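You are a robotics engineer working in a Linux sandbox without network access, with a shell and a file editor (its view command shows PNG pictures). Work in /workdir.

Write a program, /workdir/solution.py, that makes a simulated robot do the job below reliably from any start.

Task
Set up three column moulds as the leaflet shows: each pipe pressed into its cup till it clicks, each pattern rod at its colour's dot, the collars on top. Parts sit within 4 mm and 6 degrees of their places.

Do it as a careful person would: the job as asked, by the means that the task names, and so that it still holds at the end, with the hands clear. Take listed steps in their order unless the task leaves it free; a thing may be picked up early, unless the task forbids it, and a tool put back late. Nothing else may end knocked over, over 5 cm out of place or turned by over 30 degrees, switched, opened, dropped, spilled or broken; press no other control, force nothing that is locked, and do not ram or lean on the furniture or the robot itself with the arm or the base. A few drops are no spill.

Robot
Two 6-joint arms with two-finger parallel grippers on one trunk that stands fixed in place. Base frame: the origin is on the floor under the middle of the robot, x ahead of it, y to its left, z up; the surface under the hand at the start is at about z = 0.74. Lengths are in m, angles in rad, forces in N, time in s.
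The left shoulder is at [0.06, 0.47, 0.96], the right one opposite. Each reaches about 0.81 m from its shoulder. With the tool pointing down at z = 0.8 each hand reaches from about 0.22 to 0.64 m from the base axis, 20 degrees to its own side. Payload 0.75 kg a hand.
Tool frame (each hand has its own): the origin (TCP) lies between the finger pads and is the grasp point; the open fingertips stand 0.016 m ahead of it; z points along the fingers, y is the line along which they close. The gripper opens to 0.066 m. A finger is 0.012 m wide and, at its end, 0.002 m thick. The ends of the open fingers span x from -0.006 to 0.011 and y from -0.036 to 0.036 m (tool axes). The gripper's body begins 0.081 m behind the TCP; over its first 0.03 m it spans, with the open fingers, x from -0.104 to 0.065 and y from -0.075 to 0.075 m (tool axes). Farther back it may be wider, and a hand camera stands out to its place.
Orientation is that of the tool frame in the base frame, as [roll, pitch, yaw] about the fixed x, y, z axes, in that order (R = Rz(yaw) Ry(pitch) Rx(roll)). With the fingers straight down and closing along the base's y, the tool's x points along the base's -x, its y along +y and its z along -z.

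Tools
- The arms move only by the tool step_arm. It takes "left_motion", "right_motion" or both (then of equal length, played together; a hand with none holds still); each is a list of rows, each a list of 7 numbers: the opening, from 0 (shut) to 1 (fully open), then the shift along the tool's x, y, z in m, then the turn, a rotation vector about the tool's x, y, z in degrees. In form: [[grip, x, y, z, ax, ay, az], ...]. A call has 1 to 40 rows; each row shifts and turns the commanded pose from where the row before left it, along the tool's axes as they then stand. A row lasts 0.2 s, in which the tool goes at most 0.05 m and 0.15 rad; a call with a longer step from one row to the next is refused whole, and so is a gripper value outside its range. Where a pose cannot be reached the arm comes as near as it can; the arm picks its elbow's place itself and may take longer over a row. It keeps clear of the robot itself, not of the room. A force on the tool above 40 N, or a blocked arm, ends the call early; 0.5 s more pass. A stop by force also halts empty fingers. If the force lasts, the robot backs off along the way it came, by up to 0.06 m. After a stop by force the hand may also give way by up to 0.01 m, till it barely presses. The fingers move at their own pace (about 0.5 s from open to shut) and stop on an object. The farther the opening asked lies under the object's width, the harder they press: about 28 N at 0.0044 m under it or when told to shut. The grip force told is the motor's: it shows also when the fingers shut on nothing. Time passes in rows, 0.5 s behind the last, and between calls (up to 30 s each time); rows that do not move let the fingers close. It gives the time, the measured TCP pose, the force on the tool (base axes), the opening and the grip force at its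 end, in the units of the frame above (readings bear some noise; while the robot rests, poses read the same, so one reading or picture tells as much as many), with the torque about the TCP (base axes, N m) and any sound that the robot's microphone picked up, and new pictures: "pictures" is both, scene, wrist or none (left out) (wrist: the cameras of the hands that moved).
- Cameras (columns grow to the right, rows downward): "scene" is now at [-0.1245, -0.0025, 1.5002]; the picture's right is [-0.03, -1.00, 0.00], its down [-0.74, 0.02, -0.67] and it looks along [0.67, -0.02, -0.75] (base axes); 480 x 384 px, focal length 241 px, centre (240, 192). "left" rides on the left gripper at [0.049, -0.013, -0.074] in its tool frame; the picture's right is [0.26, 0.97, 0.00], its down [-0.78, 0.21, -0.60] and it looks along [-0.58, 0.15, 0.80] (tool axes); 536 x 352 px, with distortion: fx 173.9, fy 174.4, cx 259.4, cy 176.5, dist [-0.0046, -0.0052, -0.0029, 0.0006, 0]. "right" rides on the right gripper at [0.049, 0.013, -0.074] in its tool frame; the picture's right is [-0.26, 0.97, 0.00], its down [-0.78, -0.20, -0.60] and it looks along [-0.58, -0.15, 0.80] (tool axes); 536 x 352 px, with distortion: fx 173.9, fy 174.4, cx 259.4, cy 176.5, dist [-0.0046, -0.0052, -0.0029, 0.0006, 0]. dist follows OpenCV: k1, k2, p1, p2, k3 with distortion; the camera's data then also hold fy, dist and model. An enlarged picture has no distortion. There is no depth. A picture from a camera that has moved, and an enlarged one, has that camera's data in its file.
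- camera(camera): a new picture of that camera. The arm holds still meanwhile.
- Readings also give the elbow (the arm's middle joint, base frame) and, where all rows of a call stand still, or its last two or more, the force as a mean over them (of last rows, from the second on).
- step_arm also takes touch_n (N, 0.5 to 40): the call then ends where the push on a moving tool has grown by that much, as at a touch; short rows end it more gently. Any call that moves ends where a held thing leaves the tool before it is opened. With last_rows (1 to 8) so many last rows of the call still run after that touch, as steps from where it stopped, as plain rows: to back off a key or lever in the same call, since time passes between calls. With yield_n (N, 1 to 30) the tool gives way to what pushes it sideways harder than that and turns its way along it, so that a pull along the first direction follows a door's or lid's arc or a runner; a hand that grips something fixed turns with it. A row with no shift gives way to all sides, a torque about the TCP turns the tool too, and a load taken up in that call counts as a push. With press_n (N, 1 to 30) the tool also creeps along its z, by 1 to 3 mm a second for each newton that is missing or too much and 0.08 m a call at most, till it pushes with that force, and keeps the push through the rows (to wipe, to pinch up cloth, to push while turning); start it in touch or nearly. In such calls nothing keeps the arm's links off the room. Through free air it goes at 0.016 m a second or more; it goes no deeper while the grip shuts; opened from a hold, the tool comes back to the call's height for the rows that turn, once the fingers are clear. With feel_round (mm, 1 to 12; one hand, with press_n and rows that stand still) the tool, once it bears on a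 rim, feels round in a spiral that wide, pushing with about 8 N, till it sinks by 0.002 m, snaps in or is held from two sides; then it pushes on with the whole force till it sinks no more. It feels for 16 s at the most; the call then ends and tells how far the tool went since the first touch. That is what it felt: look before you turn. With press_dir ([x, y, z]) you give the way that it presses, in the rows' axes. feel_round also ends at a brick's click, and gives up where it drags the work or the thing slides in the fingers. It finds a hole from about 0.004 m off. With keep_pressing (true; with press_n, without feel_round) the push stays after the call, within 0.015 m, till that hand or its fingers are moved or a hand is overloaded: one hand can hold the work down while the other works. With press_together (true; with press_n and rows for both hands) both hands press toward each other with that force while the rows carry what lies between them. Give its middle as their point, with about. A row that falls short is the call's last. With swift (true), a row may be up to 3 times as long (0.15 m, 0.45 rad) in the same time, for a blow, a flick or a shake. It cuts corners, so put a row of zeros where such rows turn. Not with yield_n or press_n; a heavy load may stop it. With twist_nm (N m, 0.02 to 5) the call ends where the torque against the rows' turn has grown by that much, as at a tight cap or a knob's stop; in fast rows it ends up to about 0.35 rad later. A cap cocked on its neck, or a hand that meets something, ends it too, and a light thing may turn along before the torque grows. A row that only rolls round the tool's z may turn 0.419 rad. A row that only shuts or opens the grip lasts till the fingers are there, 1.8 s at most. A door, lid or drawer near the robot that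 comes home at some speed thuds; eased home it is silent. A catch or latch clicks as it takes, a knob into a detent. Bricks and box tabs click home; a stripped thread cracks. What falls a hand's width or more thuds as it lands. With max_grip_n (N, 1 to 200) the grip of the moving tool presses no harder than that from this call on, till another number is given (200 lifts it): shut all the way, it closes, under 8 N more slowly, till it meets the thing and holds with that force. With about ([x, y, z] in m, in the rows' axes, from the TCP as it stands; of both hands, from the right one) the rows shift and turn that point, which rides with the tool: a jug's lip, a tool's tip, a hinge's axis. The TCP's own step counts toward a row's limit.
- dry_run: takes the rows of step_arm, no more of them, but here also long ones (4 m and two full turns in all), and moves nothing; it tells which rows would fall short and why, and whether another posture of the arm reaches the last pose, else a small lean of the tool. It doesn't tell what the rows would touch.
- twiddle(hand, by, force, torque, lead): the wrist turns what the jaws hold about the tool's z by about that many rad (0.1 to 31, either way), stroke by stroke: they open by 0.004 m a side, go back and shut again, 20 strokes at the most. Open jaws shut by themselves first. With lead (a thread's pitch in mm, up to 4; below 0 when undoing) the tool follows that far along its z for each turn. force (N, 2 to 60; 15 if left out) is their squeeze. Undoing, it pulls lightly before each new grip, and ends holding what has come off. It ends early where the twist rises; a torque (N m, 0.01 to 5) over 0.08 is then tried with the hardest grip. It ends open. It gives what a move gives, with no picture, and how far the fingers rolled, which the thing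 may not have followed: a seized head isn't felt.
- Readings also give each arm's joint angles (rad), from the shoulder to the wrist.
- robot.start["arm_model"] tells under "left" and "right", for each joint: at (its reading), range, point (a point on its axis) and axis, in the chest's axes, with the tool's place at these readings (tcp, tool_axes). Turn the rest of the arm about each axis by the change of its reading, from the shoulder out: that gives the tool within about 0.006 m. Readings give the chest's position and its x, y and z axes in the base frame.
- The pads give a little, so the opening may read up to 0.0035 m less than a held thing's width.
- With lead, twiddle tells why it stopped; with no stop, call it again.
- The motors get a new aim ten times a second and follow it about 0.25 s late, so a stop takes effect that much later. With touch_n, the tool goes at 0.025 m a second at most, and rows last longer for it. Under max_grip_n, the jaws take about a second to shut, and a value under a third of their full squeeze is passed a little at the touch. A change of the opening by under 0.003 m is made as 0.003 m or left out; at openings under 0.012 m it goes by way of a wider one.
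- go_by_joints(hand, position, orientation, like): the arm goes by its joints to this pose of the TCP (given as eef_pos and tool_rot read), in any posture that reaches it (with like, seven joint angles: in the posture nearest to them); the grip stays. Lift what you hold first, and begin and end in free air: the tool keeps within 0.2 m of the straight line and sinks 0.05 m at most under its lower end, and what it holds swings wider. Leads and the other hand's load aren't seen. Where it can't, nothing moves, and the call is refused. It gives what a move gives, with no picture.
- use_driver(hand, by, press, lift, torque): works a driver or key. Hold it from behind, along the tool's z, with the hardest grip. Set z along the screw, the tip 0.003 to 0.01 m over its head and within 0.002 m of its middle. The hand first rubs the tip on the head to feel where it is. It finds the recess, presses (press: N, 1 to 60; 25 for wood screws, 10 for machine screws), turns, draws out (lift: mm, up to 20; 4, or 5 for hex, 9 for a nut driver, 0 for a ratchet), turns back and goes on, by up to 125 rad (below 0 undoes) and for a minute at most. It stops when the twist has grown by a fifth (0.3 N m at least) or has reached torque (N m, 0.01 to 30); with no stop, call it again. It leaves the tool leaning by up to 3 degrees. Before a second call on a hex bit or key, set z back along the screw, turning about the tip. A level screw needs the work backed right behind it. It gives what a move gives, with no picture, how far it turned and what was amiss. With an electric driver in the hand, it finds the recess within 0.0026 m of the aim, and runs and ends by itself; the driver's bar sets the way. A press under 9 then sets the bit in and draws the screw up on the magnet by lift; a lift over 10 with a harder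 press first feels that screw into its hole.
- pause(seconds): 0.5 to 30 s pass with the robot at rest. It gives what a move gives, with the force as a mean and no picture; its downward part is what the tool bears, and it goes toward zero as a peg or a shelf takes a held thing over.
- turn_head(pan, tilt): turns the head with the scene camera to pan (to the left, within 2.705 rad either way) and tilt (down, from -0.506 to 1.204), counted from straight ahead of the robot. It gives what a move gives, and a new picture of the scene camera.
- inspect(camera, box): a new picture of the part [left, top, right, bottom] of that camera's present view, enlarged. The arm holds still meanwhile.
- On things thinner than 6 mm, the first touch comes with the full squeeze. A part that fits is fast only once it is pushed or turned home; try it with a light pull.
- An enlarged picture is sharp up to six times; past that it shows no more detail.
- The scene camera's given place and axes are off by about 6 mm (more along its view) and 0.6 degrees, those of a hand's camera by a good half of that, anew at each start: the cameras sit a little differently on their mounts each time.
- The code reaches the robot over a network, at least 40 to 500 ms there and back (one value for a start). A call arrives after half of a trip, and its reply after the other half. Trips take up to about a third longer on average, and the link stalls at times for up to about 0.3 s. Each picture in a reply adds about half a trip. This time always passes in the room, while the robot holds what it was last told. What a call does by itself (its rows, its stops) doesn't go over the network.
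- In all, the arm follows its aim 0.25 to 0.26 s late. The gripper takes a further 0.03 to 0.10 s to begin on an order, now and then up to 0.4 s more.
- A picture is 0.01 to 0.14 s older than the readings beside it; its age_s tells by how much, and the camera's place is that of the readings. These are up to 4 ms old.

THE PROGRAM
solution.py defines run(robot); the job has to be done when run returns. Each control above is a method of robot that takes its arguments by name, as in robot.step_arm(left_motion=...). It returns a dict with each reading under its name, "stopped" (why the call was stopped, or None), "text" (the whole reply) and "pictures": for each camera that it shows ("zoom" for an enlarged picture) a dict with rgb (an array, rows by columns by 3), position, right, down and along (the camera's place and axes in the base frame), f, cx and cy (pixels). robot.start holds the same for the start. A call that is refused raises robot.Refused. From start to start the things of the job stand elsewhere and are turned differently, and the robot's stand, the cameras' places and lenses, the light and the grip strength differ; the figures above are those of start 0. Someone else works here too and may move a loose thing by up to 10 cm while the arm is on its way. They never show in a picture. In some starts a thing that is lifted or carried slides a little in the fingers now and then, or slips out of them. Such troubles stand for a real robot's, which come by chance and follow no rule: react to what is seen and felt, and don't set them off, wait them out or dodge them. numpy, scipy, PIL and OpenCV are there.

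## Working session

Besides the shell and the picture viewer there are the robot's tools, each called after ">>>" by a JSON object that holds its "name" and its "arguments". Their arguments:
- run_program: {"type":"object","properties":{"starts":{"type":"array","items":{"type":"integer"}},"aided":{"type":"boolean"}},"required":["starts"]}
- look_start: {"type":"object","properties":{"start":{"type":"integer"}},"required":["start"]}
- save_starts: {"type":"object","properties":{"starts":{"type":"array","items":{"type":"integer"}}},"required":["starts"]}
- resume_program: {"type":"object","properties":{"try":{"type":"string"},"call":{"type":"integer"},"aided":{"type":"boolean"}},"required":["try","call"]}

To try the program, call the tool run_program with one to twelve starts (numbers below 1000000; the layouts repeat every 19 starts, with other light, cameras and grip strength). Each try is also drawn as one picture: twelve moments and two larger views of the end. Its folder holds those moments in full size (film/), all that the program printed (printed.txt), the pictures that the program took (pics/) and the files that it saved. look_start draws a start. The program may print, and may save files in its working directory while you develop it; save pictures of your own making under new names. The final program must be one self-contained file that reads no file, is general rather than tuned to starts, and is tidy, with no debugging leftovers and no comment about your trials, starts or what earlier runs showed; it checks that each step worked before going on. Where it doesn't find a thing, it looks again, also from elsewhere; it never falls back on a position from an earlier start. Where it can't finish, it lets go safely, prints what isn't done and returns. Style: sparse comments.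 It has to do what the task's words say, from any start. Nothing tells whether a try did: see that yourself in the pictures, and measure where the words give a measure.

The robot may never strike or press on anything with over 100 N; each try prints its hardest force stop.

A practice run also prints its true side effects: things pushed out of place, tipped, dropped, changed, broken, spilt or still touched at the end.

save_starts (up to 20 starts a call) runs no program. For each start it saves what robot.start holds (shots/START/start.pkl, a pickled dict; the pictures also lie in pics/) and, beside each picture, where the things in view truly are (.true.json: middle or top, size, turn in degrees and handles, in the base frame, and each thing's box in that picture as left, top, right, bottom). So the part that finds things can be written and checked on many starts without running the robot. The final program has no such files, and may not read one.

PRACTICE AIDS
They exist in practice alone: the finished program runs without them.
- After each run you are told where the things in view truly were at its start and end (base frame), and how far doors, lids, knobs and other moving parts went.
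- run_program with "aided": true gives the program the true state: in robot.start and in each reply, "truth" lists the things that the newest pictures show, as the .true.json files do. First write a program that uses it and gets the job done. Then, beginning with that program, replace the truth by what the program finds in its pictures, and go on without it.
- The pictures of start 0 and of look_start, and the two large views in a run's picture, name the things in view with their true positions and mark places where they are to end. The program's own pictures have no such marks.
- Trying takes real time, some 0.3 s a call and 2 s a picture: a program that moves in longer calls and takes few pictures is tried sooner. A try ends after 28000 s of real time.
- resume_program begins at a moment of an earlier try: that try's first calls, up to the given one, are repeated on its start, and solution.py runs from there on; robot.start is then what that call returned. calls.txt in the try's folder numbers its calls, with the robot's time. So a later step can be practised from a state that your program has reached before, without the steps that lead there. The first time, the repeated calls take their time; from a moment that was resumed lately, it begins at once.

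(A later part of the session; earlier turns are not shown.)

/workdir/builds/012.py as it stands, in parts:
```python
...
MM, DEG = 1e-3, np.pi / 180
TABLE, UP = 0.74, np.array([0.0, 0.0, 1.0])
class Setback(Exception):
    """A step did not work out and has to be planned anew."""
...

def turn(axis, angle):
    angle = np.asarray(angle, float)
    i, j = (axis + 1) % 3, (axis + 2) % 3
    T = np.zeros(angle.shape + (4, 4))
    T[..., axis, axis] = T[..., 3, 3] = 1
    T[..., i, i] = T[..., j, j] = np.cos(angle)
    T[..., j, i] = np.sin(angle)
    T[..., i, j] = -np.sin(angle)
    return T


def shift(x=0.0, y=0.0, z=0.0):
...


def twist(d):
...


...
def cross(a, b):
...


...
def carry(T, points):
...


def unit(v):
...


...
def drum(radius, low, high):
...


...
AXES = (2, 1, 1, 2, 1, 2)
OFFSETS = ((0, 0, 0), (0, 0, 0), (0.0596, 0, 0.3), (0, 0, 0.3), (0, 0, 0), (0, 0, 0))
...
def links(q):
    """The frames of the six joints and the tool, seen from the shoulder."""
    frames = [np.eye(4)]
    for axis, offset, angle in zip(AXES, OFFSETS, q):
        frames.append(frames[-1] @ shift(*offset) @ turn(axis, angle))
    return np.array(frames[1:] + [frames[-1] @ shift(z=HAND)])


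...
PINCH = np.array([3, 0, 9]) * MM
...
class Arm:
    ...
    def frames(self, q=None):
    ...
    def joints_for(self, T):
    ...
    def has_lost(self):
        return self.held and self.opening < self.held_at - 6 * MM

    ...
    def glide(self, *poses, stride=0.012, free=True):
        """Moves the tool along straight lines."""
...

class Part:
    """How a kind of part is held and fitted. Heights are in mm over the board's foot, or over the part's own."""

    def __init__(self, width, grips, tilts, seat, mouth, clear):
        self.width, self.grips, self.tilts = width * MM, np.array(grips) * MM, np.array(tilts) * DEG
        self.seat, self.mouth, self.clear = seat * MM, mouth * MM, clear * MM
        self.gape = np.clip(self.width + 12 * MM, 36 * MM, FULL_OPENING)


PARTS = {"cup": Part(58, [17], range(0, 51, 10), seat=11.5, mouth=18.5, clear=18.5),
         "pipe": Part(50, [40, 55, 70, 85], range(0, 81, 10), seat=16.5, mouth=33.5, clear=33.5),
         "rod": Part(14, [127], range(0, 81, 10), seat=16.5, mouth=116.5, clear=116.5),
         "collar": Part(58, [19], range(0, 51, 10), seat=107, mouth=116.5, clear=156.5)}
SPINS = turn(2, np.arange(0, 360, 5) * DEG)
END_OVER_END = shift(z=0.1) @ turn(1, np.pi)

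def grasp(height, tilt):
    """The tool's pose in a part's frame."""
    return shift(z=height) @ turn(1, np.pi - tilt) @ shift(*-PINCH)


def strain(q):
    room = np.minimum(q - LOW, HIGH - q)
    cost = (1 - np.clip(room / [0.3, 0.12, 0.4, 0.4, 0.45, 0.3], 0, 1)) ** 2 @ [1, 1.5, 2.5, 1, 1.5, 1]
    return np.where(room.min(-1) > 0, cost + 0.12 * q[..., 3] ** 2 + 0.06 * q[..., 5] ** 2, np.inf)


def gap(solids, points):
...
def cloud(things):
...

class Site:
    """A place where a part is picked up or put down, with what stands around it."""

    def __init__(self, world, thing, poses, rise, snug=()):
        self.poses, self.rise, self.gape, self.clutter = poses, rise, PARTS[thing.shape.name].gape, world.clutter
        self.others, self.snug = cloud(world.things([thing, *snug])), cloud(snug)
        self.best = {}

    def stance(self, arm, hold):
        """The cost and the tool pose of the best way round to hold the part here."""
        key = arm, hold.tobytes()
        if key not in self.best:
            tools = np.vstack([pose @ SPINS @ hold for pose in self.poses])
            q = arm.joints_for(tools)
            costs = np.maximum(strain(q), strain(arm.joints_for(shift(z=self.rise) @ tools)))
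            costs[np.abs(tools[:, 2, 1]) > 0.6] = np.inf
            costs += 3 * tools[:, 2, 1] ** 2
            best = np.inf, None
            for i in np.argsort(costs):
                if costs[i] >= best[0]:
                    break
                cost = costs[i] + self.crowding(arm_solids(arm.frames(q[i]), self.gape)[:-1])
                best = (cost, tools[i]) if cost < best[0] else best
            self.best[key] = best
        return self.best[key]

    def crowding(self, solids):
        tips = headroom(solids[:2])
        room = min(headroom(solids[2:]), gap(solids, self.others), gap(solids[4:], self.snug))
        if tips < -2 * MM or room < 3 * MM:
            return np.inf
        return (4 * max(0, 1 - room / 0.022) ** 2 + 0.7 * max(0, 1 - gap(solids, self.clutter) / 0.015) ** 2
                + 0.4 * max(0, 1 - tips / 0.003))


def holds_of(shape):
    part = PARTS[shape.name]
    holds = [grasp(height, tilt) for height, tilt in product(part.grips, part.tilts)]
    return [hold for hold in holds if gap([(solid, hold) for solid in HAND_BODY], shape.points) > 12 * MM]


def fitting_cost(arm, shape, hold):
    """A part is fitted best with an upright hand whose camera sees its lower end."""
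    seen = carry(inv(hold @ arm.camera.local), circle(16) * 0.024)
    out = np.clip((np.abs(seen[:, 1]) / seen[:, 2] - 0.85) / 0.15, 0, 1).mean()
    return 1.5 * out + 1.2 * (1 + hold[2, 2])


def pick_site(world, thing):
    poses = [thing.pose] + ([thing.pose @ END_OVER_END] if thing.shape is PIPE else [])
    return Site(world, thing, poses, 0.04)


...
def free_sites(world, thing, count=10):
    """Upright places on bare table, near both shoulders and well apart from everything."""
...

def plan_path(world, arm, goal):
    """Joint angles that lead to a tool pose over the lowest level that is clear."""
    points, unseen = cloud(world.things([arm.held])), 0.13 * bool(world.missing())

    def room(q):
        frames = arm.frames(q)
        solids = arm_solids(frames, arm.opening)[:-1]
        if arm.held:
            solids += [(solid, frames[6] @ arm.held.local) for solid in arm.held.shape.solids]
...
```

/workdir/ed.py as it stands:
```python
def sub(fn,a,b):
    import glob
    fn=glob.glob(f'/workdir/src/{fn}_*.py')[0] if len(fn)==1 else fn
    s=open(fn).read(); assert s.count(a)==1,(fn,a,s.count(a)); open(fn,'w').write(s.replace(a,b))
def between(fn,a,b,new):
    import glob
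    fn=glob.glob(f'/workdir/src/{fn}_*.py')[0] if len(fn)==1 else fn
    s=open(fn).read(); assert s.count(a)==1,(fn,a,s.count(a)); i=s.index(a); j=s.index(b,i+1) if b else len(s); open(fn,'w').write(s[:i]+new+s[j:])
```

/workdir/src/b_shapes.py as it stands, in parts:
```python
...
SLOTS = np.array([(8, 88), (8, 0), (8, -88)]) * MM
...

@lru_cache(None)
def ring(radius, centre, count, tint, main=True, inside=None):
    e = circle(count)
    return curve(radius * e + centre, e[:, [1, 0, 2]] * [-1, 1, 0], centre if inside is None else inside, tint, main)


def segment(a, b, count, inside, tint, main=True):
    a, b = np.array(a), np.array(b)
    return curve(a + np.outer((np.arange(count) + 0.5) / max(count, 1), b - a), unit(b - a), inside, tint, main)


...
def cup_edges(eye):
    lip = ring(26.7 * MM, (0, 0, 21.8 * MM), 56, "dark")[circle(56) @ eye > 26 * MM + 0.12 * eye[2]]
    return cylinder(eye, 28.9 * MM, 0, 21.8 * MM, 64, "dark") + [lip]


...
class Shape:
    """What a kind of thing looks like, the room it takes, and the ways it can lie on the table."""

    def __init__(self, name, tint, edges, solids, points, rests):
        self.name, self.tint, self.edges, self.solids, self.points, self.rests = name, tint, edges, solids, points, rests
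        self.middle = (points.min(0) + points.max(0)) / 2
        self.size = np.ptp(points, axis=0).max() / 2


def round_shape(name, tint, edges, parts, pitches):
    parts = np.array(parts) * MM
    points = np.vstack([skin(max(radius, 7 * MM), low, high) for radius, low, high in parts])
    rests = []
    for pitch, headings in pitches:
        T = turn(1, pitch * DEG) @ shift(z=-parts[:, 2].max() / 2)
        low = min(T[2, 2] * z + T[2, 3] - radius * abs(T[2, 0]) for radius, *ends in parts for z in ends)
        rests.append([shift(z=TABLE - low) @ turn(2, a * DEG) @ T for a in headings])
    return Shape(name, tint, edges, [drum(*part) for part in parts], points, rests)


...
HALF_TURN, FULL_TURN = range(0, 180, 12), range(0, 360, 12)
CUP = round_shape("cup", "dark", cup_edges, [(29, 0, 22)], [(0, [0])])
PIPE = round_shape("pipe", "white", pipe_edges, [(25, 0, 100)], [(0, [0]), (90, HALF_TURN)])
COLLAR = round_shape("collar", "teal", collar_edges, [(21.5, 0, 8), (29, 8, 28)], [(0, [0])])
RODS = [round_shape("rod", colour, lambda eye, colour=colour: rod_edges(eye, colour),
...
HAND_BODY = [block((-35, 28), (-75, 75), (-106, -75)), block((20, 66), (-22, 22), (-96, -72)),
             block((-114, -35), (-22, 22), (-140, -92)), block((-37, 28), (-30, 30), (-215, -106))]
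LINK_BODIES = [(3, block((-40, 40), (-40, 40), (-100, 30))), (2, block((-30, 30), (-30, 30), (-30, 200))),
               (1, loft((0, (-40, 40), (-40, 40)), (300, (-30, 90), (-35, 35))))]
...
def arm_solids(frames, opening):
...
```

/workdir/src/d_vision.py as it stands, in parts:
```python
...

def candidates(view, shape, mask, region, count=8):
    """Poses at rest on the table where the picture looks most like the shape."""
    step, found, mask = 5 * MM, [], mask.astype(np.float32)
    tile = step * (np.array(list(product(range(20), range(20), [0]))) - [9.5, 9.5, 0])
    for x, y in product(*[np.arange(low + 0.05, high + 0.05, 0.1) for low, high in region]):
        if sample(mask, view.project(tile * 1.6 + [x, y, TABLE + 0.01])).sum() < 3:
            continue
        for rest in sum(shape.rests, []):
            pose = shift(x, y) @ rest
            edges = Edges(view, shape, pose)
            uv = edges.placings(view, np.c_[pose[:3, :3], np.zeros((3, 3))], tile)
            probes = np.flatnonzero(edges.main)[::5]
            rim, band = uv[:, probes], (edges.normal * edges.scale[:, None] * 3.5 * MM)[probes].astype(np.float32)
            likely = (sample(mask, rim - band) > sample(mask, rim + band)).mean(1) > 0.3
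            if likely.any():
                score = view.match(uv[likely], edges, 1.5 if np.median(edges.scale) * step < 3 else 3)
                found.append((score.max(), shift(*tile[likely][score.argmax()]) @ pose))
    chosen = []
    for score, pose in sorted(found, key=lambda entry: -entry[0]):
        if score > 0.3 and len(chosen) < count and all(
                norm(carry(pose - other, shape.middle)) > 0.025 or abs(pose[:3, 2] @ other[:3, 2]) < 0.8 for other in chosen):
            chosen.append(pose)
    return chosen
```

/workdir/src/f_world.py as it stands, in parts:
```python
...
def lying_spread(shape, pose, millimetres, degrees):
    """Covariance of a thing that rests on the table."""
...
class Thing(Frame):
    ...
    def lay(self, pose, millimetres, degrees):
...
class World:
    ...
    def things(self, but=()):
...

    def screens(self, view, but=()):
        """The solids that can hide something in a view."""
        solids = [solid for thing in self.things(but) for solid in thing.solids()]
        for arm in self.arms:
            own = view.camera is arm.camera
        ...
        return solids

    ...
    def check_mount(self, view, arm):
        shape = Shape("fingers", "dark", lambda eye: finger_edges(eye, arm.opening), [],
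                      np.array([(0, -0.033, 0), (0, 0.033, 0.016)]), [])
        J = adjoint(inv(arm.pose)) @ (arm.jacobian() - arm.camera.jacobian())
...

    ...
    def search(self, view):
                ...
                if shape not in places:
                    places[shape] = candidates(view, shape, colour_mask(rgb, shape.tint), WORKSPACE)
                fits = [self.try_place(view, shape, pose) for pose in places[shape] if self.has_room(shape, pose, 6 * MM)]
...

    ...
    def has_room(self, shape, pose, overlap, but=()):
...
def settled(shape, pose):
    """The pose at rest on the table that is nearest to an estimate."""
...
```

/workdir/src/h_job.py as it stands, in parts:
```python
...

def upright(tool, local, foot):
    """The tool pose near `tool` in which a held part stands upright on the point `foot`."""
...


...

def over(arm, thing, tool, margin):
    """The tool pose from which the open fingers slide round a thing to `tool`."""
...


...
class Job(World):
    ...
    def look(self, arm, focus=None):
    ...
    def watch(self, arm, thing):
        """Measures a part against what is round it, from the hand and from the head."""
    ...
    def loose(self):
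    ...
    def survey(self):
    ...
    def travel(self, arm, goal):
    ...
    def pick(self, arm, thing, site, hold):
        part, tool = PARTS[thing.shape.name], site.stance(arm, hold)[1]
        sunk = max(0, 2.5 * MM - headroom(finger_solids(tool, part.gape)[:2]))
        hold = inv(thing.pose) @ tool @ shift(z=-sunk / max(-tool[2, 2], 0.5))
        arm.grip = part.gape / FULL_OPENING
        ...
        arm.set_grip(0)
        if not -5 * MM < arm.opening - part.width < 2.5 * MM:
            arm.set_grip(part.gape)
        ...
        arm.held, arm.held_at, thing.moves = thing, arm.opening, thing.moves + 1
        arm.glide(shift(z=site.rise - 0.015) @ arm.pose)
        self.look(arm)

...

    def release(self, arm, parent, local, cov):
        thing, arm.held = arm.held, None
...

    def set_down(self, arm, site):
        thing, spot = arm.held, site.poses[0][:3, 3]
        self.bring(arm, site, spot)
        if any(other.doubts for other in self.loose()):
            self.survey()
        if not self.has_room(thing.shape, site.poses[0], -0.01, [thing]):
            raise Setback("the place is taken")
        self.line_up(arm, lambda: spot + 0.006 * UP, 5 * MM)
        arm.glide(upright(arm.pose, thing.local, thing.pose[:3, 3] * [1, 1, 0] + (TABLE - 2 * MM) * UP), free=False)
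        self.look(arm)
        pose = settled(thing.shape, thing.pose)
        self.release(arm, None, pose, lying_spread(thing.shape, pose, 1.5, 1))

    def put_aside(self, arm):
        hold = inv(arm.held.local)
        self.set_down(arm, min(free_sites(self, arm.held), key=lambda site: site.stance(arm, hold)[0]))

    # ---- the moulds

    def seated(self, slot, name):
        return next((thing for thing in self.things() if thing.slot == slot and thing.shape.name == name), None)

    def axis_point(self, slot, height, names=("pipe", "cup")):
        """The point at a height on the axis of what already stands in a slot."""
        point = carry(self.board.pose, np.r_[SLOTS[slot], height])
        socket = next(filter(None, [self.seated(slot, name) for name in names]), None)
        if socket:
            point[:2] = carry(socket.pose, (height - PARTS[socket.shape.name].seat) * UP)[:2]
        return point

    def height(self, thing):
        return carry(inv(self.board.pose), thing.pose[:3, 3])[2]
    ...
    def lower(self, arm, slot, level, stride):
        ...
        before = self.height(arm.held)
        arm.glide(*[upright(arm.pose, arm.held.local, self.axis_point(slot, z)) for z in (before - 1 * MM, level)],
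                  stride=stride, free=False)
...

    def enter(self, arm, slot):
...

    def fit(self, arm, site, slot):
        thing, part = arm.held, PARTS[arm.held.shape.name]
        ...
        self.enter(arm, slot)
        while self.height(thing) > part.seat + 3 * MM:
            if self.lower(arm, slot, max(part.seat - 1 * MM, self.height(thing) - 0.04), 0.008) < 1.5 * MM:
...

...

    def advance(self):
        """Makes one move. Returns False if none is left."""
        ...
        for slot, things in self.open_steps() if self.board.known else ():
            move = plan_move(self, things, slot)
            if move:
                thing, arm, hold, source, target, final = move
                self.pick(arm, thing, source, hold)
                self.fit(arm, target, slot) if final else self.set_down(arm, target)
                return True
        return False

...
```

```bash
cd /workdir; export OMP_NUM_THREADS=1; python3 t_survey.py 0 3 7 10 12 15 17 | cut -c1-150; cat t_plan.py
```

```text
0 f 711 t8.7 board [ 515.15 -126.61] missing [] max err 10.3 | 1 +.+....++++++ 1 ++++++.+..+.. 1 +.......++.++ 1 +++.+.+.+..+. | mean [ 5.54 -6.44] sd
3 f 710 t9.0 board [ 500.66 -173.49] missing [] max err 10.8 | 1 ........X.+++ 1 +++++..++++.. 1 +.......+..++ 1 +++.++..+..++ | mean [-7.97 -2.85] sd
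7 f 709 t8.9 board [ 511.93 -168.22] missing [] max err 6.3 | 1 .+......+++++ 1 ++.+++.++.... 1 ++.......++.+ 1 +++.+++..++.+ | mean [1.92 2.18] sd [1
10 f 711 t8.9 board [ 499.72 -319.47] missing [] max err 11.2 | 1 .........++++ 1 ++.++++.++++. 1 .......+.++.+ 1 ++++.+++.++.+ | mean [-9.29  0.67] s
12 f 716 t8.3 board [ 562.18 -229.99] missing [] max err 12.4 | 1 ........X.+++ 1 ++++++++.+.+. 1 +.......+++++ 1 ++++++..+...+ | mean [ 2.69 -9.16] s
15 f 710 t7.8 board [516.99 -20.66] missing [] max err 9.5 | 1 +.+..+.++++++ 1 .++.++++..... 1 ++......+++.. 1 ++...++..+... | mean [ 7.   -0.71] sd [
17 f 711 t7.9 board [512.52 -13.35] missing [] max err 8.5 | 1 +.+...++++++. 1 .+++++++..+.. 1 ++......++.++ 1 +++..++.+.... | mean [2.69 6.01] sd [0.
from t_survey import *
import pickle,os
exec(source('g'))
def cached(s):
    w,v,L=setup(s); fn=f'cache/w{s}.pkl'; os.makedirs('cache',exist_ok=True)
    if os.path.exists(fn):
        P,eye,dots=pickle.load(open(fn,'rb'))
        for t,p in zip([w.board]+w.parts,P): t.lay(p,2,2)
        w.eye.local=eye; w.dots=dots; w.board.shape=board_shape(dots)
    else:
        w.search(v); pickle.dump(([t.pose for t in [w.board]+w.parts],w.eye.local,w.dots),open(fn,'wb'))
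    w.map_clutter(v)
    return w,v
if __name__=='__main__':
  ims=[]
  for s in map(int,sys.argv[1:]):
    w,v=cached(s); t0=time.time(); out=[]
    im=np.clip(v.rgb,0,255).astype('u1').copy()
    for p in v.project(w.clutter): cv2.circle(im,tuple(p.astype(int)),1,(255,0,0),-1)
    far=lambda k:-min(norm(carry(w.board.pose,np.r_[SLOTS[k],0])-a.shoulder[:3,3]) for a in w.arms)
    for name in PARTS:
        for slot in sorted(range(3),key=far):
            for tries in range(4):
                T=[t for t in w.parts if t.shape.name==name and t.slot is None and (name!='rod' or t.shape.tint==w.dots[slot])]
                m=plan_move(w,T,slot)
                if m is None: out.append(f'{name}{slot}:NONE'); break
                t,arm,hold,src,dst,fin=m
                c1,T1=src.stance(arm,hold); c2,T2=dst.stance(arm,hold)
                out.append('%s%s:%s t%d h%d %.1f/%.1f'%(name[:3],slot if fin else '~',arm.name[0],round(np.degrees(np.arccos(-hold[2,2]))),carry(hold,PINCH)[2]/MM+.5,c1,c2))
                a,b=v.project(np.array([t.middle,carry(dst.poses[0],t.shape.middle)])).astype(int); cv2.arrowedLine(im,tuple(a),tuple(b),(0,255,0) if arm.name=='left' else (0,0,255),1,cv2.LINE_AA,0,0.05)
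                t.lay(dst.poses[0],2,2); t.moves+=1
                if fin: t.slot=slot; break
    print(s,'t%.0f'%(time.time()-t0),' | '.join(out),flush=True); ims.append(im[100:560,50:900])
  tile(ims,2,f'm{sys.argv[1]}.png')
```

```bash
cd /workdir; export OMP_NUM_THREADS=1; python3 - <<'E'
from ed import *
sub('b','''    return Shape(name, tint, edges, [drum(*part) for part in parts], points, rests)
''','''    return Shape(name, tint, edges, [drum(*part) for part in parts], points, rests, parts)
''')
sub('b','''    def __init__(self, name, tint, edges, solids, points, rests):
        self.name, self.tint, self.edges, self.solids, self.points, self.rests = name, tint, edges, solids, points, rests
''','''    def __init__(self, name, tint, edges, solids, points, rests=(), sections=()):
        self.name, self.tint, self.edges, self.solids, self.points = name, tint, edges, solids, points
        self.rests, self.sections = rests, sections
''')
sub('b','''        self.size = np.ptp(points, axis=0).max() / 2
''','''        self.size = np.ptp(points, axis=0).max() / 2

    def width(self, z):
        return next(2 * radius for radius, _, high in self.sections if z < high)
''')
sub('b','''[(29, 0, 22)], [(0, [0])])''','''[(29, 0, 22)], [(0, [0]), (90, FULL_TURN), (180, [0])])''')
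sub('b','''[(21.5, 0, 8), (29, 8, 28)], [(0, [0])])''','''[(21.5, 0, 8), (29, 8, 28)], [(0, [0]), (90, FULL_TURN), (180, [0])])''')
sub('b','''[circle(56) @ eye > 26 * MM + 0.12 * eye[2]]''','''[(circle(56) @ eye > 26 * MM + 0.12 * eye[2]) & (eye[2] > 0.04)]''')
sub('b','''LINK_BODIES = [''','''HAND_CORNERS = np.vstack([solid.corners for solid in HAND_BODY])
LINK_BODIES = [''')
sub('f','''np.array([(0, -0.033, 0), (0, 0.033, 0.016)]), [])''','''np.array([(0, -0.033, 0), (0, 0.033, 0.016)]))''')
sub('d','''def candidates(view, shape, mask, region, count=8):''','''def candidates(view, shape, rests, mask, region, count=16):''')
sub('d','''sum(shape.rests, [])''','''sum(rests, [])''')
sub('d','''abs(pose[:3, 2] @ other[:3, 2]) < 0.8''','''pose[:3, 2] @ other[:3, 2] < 0.8''')
sub('f','''candidates(view, shape, colour_mask''','''candidates(view, shape, shape.rests[:1] if shape in (CUP, COLLAR) else shape.rests, colour_mask''')

between('g','class Part:','SPINS =','''class Part:
    """How a kind of part is held and fitted. Heights are in mm over the board's foot, or over the part's own."""

    def __init__(self, gape, grips, tilt, spare_grips, seat, mouth, clear):
        self.gape, self.seat, self.mouth, self.clear = np.array([gape, seat, mouth, clear]) * MM
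        self.holds = list(product(grips, range(0, tilt + 1, 10)))
        self.spare_holds = list(product(spare_grips, range(-165, 181, 15)))


PARTS = {"cup": Part(66, [17], 50, [11], seat=11.5, mouth=18.5, clear=18.5),
         "pipe": Part(62, [40, 55, 70, 85], 80, [25, 50], seat=16.5, mouth=33.5, clear=33.5),
         "rod": Part(36, [127], 80, [40, 70, 100, 127], seat=16.5, mouth=116.5, clear=116.5),
         "collar": Part(66, [19], 50, [17], seat=107, mouth=116.5, clear=156.5)}
''')
between('g','def grasp(','def strain','''@lru_cache(None)
def holds_of(shape, spare):
    """Poses of the tool in a part's frame; the spare ones serve only to move or turn it on the table."""
    part = PARTS[shape.name]
    holds = [shift(z=height * MM) @ turn(1, np.pi - tilt * DEG) @ shift(*-PINCH)
             for height, tilt in part.holds + part.spare_holds * spare]
    return [hold for hold in holds if gap([(solid, hold) for solid in HAND_BODY], shape.points) > 12 * MM]


''')
between('g','class Site:','    def crowding','''class Site:
    """A place where a part is picked up or put down, with what stands around it."""

    def __init__(self, world, thing, pose, slot=None):
        part = PARTS[thing.shape.name]
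        snug = [] if slot is None else [world.board] + [other for other in world.things([thing]) if other.slot == slot]
        self.pose, self.slot, self.gape, self.clutter = pose, slot, part.gape, world.clutter
        self.poses = pose @ np.vstack([SPINS, END_OVER_END @ SPINS]) if thing.shape is PIPE else pose @ SPINS
        self.rise = 0.025 if slot is None else part.clear - part.seat + 0.01
        self.others, self.snug = cloud(world.things([thing, *snug])), cloud(snug)
        self.best = {}

    def stance(self, arm, hold):
        """The cost and the tool pose of the best way round to hold the part here."""
        key = arm, hold.tobytes()
        if key not in self.best:
            tools = self.poses @ hold
            lowest = (tools[:, 2, :3] @ HAND_CORNERS.T).min(1) + tools[:, 2, 3]
            tools = tools[(np.abs(tools[:, 2, 1]) < 0.6) & (lowest > TABLE)]
            q = arm.joints_for(tools)
            costs = np.maximum(strain(q), strain(arm.joints_for(shift(z=self.rise + 0.015) @ tools)))
            costs += 3 * tools[:, 2, 1] ** 2 + 0.2 * (1 + tools[:, 2, 2])
            best = np.inf, None
            for i in np.argsort(costs):
                if costs[i] >= best[0]:
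                    break
                cost = costs[i] + self.crowding(arm_solids(arm.frames(q[i]), self.gape)[:-1])
                best = (cost, tools[i]) if cost < best[0] else best
            self.best[key] = best
        return self.best[key]

''')
between('g','def holds_of(shape):','def fitting_cost','')
sub('g','''1.5 * out + 1.2 * (1 + hold[2, 2])''','''1.5 * out + 1 + hold[2, 2]''')
between('g','def pick_site','def plan_path','''def free_sites(world, thing, poses, count):
    """Places on bare table, near both shoulders and well apart from everything."""
    spots = np.array(list(product(np.arange(0.28, 0.6, 0.015), np.arange(-0.5, 0.4, 0.015))))
    taken = cKDTree(np.vstack([cloud(world.things([thing])), world.clutter])[:, :2])
    room = taken.query(spots)[0]
    reach = np.hypot(spots[:, 0] - 0.06, np.abs(spots[:, 1]) + 0.47)
    chosen = []
    for i in np.argsort(np.maximum(reach, 0.56) - 1.5 * np.minimum(room, 0.085)):
        if room[i] > 0.045 and len(chosen) < count and all(norm(spots[i] - other) > 0.5 / count for other in chosen):
            chosen.append(spots[i])
    poses = [shift(*spot) @ pose for spot, pose in product(chosen, poses)]
    return [Site(world, thing, pose) for pose in poses if taken.query(carry(pose, thing.shape.points)[:, :2])[0].min() > 0.015]


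def cheapest(world, thing, source, targets, bound=np.inf):
    """(cost, arm, hold, target) of the best move from a site; each target comes with the cost that is left from it."""
    best = bound, None, None, None
    for left, target in sorted(targets, key=lambda entry: entry[0]):
        fitted = target.slot is not None
        spare = not fitted and (target.pose[2, 2] < 0.9 or source.pose[2, 2] < 0.9 and thing.moves > 0)
        for arm, hold in product(world.arms, holds_of(thing.shape, spare)):
            cost = left + (fitting_cost(arm, thing.shape, hold) if fitted else 0)
            for site in (source, target):
                if cost < best[0]:
                    cost += site.stance(arm, hold)[0]
            best = (cost, arm, hold, target) if cost < best[0] else best
    return best


def plan_move(world, things, slot):
    """The next move toward filling a slot, if need be by way of the table, standing or lying."""
    best, move = np.inf, None
    routes = [(thing, Site(world, thing, thing.pose, world.slot_under(thing)),
               [(0, Site(world, thing, world.seat(slot, thing.shape), slot))]) for thing in things]
    for rest, good_enough in ((None, 0), (0, 2), (1, 10)):
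        for thing, source, targets in routes if best > good_enough else ():
            if rest is not None:
                poses = [turn(2, a * DEG) @ thing.shape.rests[rest][0] for a in range(0, 360, (360, 30)[rest])]
                targets += [(cheapest(world, thing, spot, targets, best)[0] + 1.5, spot)
                            for spot in free_sites(world, thing, poses, (10, 4)[rest])]
            cost, arm, hold, target = cheapest(world, thing, source, targets, best)
            if cost < best:
                best, move = cost, (thing, arm, hold, source, target)
    return move


''')
sub('g','''PARTS = {''','''PARTS = {''')
sub('f','''    def screens(self''','''    def seated(self, slot, name):
        return next((thing for thing in self.things() if thing.slot == slot and thing.shape.name == name), None)

    def seat(self, slot, shape):
        return self.board.pose @ shift(*SLOTS[slot], PARTS[shape.name].seat)

    def slot_under(self, thing):
        """The slot on whose axis a thing stands, if any."""
        off = norm(SLOTS - carry(inv(self.board.pose), thing.middle)[:2], axis=1)
        return int(off.argmin()) if off.min() < 0.012 and thing.pose[2, 2] > 0.9 else None

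    def screens(self''')
between('h','    def seated(self','    def axis_point','')
between('h','def upright(','def over(','''def aligned(tool, local, foot, axis=UP):
    """The tool pose near `tool` in which a held part has its foot on a point and lies along an axis."""
    held = (tool @ local)[:3, 2]
    tool = twist(np.r_[0, 0, 0, unit(cross(held, axis)) * angle(held, axis)]) @ tool
    return shift(*foot - (tool @ local)[:3, 3]) @ tool


''')
sub('a','''@lru_cache(None)
def circle''','''def angle(a, b):
    return np.arctan2(norm(cross(a, b)), a @ b)


@lru_cache(None)
def circle''')
sub('a','''def turn(axis, angle):
    angle = np.asarray(angle, float)
    i, j = (axis + 1) % 3, (axis + 2) % 3
    T = np.zeros(angle.shape + (4, 4))
    T[..., axis, axis] = T[..., 3, 3] = 1
    T[..., i, i] = T[..., j, j] = np.cos(angle)
    T[..., j, i] = np.sin(angle)
    T[..., i, j] = -np.sin(angle)
''','''def turn(axis, by):
    i, j = (axis + 1) % 3, (axis + 2) % 3
    T = np.zeros(np.shape(by) + (4, 4))
    T[..., axis, axis] = T[..., 3, 3] = 1
    T[..., i, i] = T[..., j, j] = np.cos(by)
    T[..., j, i] = np.sin(by)
    T[..., i, j] = -np.sin(by)
''')
sub('a','''    for axis, offset, angle in zip(AXES, OFFSETS, q):
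        frames.append(frames[-1] @ shift(*offset) @ turn(axis, angle))''','''    for axis, offset, by in zip(AXES, OFFSETS, q):
        frames.append(frames[-1] @ shift(*offset) @ turn(axis, by))''')
sub('e','''self.opening < self.held_at - 6 * MM''','''self.opening < 0.5 * self.held_at''')
sub('h','''        part, tool = PARTS[thing.shape.name], site.stance(arm, hold)[1]
''','''        part, tool = PARTS[thing.shape.name], site.stance(arm, hold)[1]
        width = thing.shape.width(carry(hold, PINCH)[2])
''')
sub('h','''if not -5 * MM < arm.opening - part.width < 2.5 * MM:''','''if not max(width - 5 * MM, 1 * MM) < arm.opening < width + 2.5 * MM:''')
between('h','''        arm.glide(shift(z=site.rise - 0.015)''','    def release(','''
    def lift(self, arm, rise):
        arm.glide(shift(z=rise) @ arm.pose)
        self.look(arm)

    def stance(self, arm, site):
        tool = site.stance(arm, inv(arm.held.local))[1]
        if tool is None:
            raise Setback(f"a {arm.held.shape.name} is badly held")
        return tool

    def bring(self, arm, tool):
        self.travel(arm, shift(z=0.022) @ tool)
        self.watch(arm, arm.held)

    def line_up(self, arm, foot, tolerance, axis=UP):
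        """Brings the held part to the point foot(), till the pictures agree."""
        thing = arm.held
        for _ in range(4):
            arm.glide(aligned(arm.pose, thing.local, foot(), axis))
            self.watch(arm, thing)
            if norm((foot() - thing.pose[:3, 3]) * [1, 1, 0.5]) < tolerance and angle(thing.pose[:3, 2], axis) < 2 * DEG:
                return

''')
between('h','    def set_down(','    # ---- the moulds','''    def set_down(self, arm, site):
        thing, tool = arm.held, self.stance(arm, site)
        axis, foot = (tool @ thing.local)[:3, 2:].T
        self.bring(arm, tool)
        if any(other.doubts for other in self.loose()):
            self.survey()
        if not self.has_room(thing.shape, site.pose, -0.01, [thing]):
            raise Setback("the place is taken")
        self.line_up(arm, lambda: foot + 0.006 * UP, 5 * MM, axis)
        arm.glide(aligned(arm.pose, thing.local, np.r_[thing.pose[:2, 3], foot[2] - 2 * MM], axis), free=False)
        self.look(arm)
        pose = settled(thing.shape, thing.pose)
        self.release(arm, None, pose, lying_spread(thing.shape, pose, 1.5, 1))

    def put_aside(self, arm):
        thing, hold = arm.held, inv(arm.held.local)
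        for poses in thing.shape.rests:
            sites = free_sites(self, thing, poses[::3], 10)
            site = min(sites, key=lambda site: site.stance(arm, hold)[0] + 3 * norm(site.pose[:3, 3] - thing.middle), default=None)
            if site and site.stance(arm, hold)[1] is not None:
                return self.set_down(arm, site)
        raise Setback(f"there is no place for a {thing.shape.name}")

''')
sub('h','''arm.glide(*[upright(arm.pose''','''arm.glide(*[aligned(arm.pose''')
between('h','    def fit(self','        while self.height','''    def fit(self, arm, source, target):
        thing, part, slot = arm.held, PARTS[arm.held.shape.name], target.slot
        if source.slot != slot or self.height(thing) > part.mouth - 3.5 * MM:
            self.lift(arm, source.rise)
            self.bring(arm, aligned(self.stance(arm, target), thing.local, self.axis_point(slot, part.clear)))
            if part.clear > part.mouth:
                self.line_up(arm, lambda: self.axis_point(slot, part.clear + 6 * MM, ["rod"]), 3 * MM)
            self.enter(arm, slot)
''')
sub('h','''            move = plan_move(self, things, slot)
            if move:
                thing, arm, hold, source, target, final = move
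                self.pick(arm, thing, source, hold)
                self.fit(arm, target, slot) if final else self.set_down(arm, target)
                return True
''','''            move = plan_move(self, [thing for thing in things if thing.moves], slot) or plan_move(self, things, slot)
            if move:
                self.carry_out(*move)
                return True
''')
sub('h','''    def advance(self):''','''    def carry_out(self, thing, arm, hold, source, target):
        self.pick(arm, thing, source, hold)
        if target.slot is None:
            self.lift(arm, source.rise)
            self.set_down(arm, target)
        else:
            self.fit(arm, source, target)

    def advance(self):''')
sub('g','''        self.poses = pose @ np.vstack([SPINS, END_OVER_END @ SPINS]) if thing.shape is PIPE else pose @ SPINS
''','''        self.poses = pose @ (np.vstack([SPINS, END_OVER_END @ SPINS]) if thing.shape is PIPE else SPINS)
''')
sub('t_plan.py','t,arm,hold,src,dst,fin=m','t,arm,hold,src,dst=m; fin=dst.slot is not None')
sub('t_plan.py','m=plan_move(w,T,slot)','m=plan_move(w,[t for t in T if t.moves],slot) or plan_move(w,T,slot)')
sub('t_plan.py','carry(dst.poses[0],','carry(dst.pose,')
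sub('t_plan.py','t.lay(dst.poses[0]','t.lay(dst.pose')
E
python3 t_plan.py 0 8 12 | cut -c1-700
```

```text
Traceback (most recent call last):
  File "/workdir/t_plan.py", line 25, in <module>
    m=plan_move(w,[t for t in T if t.moves],slot) or plan_move(w,T,slot)
                                                     ~~~~~~~~~^^^^^^^^^^
  File "<string>", line 130, in plan_move
  File "<string>", line 774, in seat
NameError: name 'PARTS' is not defined
```

```bash
cd /workdir && ls && wc -l src/*.py
```

```text
ba.py
ba0.pkl
build.py
builds
cache
cal.py
dev.py
ed.py
fing.py
fing2.py
lay.py
lay2.py
m.png
m0.png
m12.png
m16.png
m2.png
m5.png
m6.png
mont.py
o1.txt
o2.txt
old
pics
plot.py
rep.py
runs
shots
solution.py
src
src_v10
start0
t.py
t1.txt
t_ent.py
t_lag.py
t_miss.py
t_none.py
t_plan.py
t_rim.py
t_survey.py
t_trk.py
tr.py
viz.py
  155 src/a_geometry.py
  165 src/b_shapes.py
   62 src/c_belief.py
  183 src/d_vision.py
  145 src/e_arm.py
  173 src/f_world.py
  172 src/g_plan.py
  352 src/h_job.py
   50 src/z_dev.py
 1457 total
```

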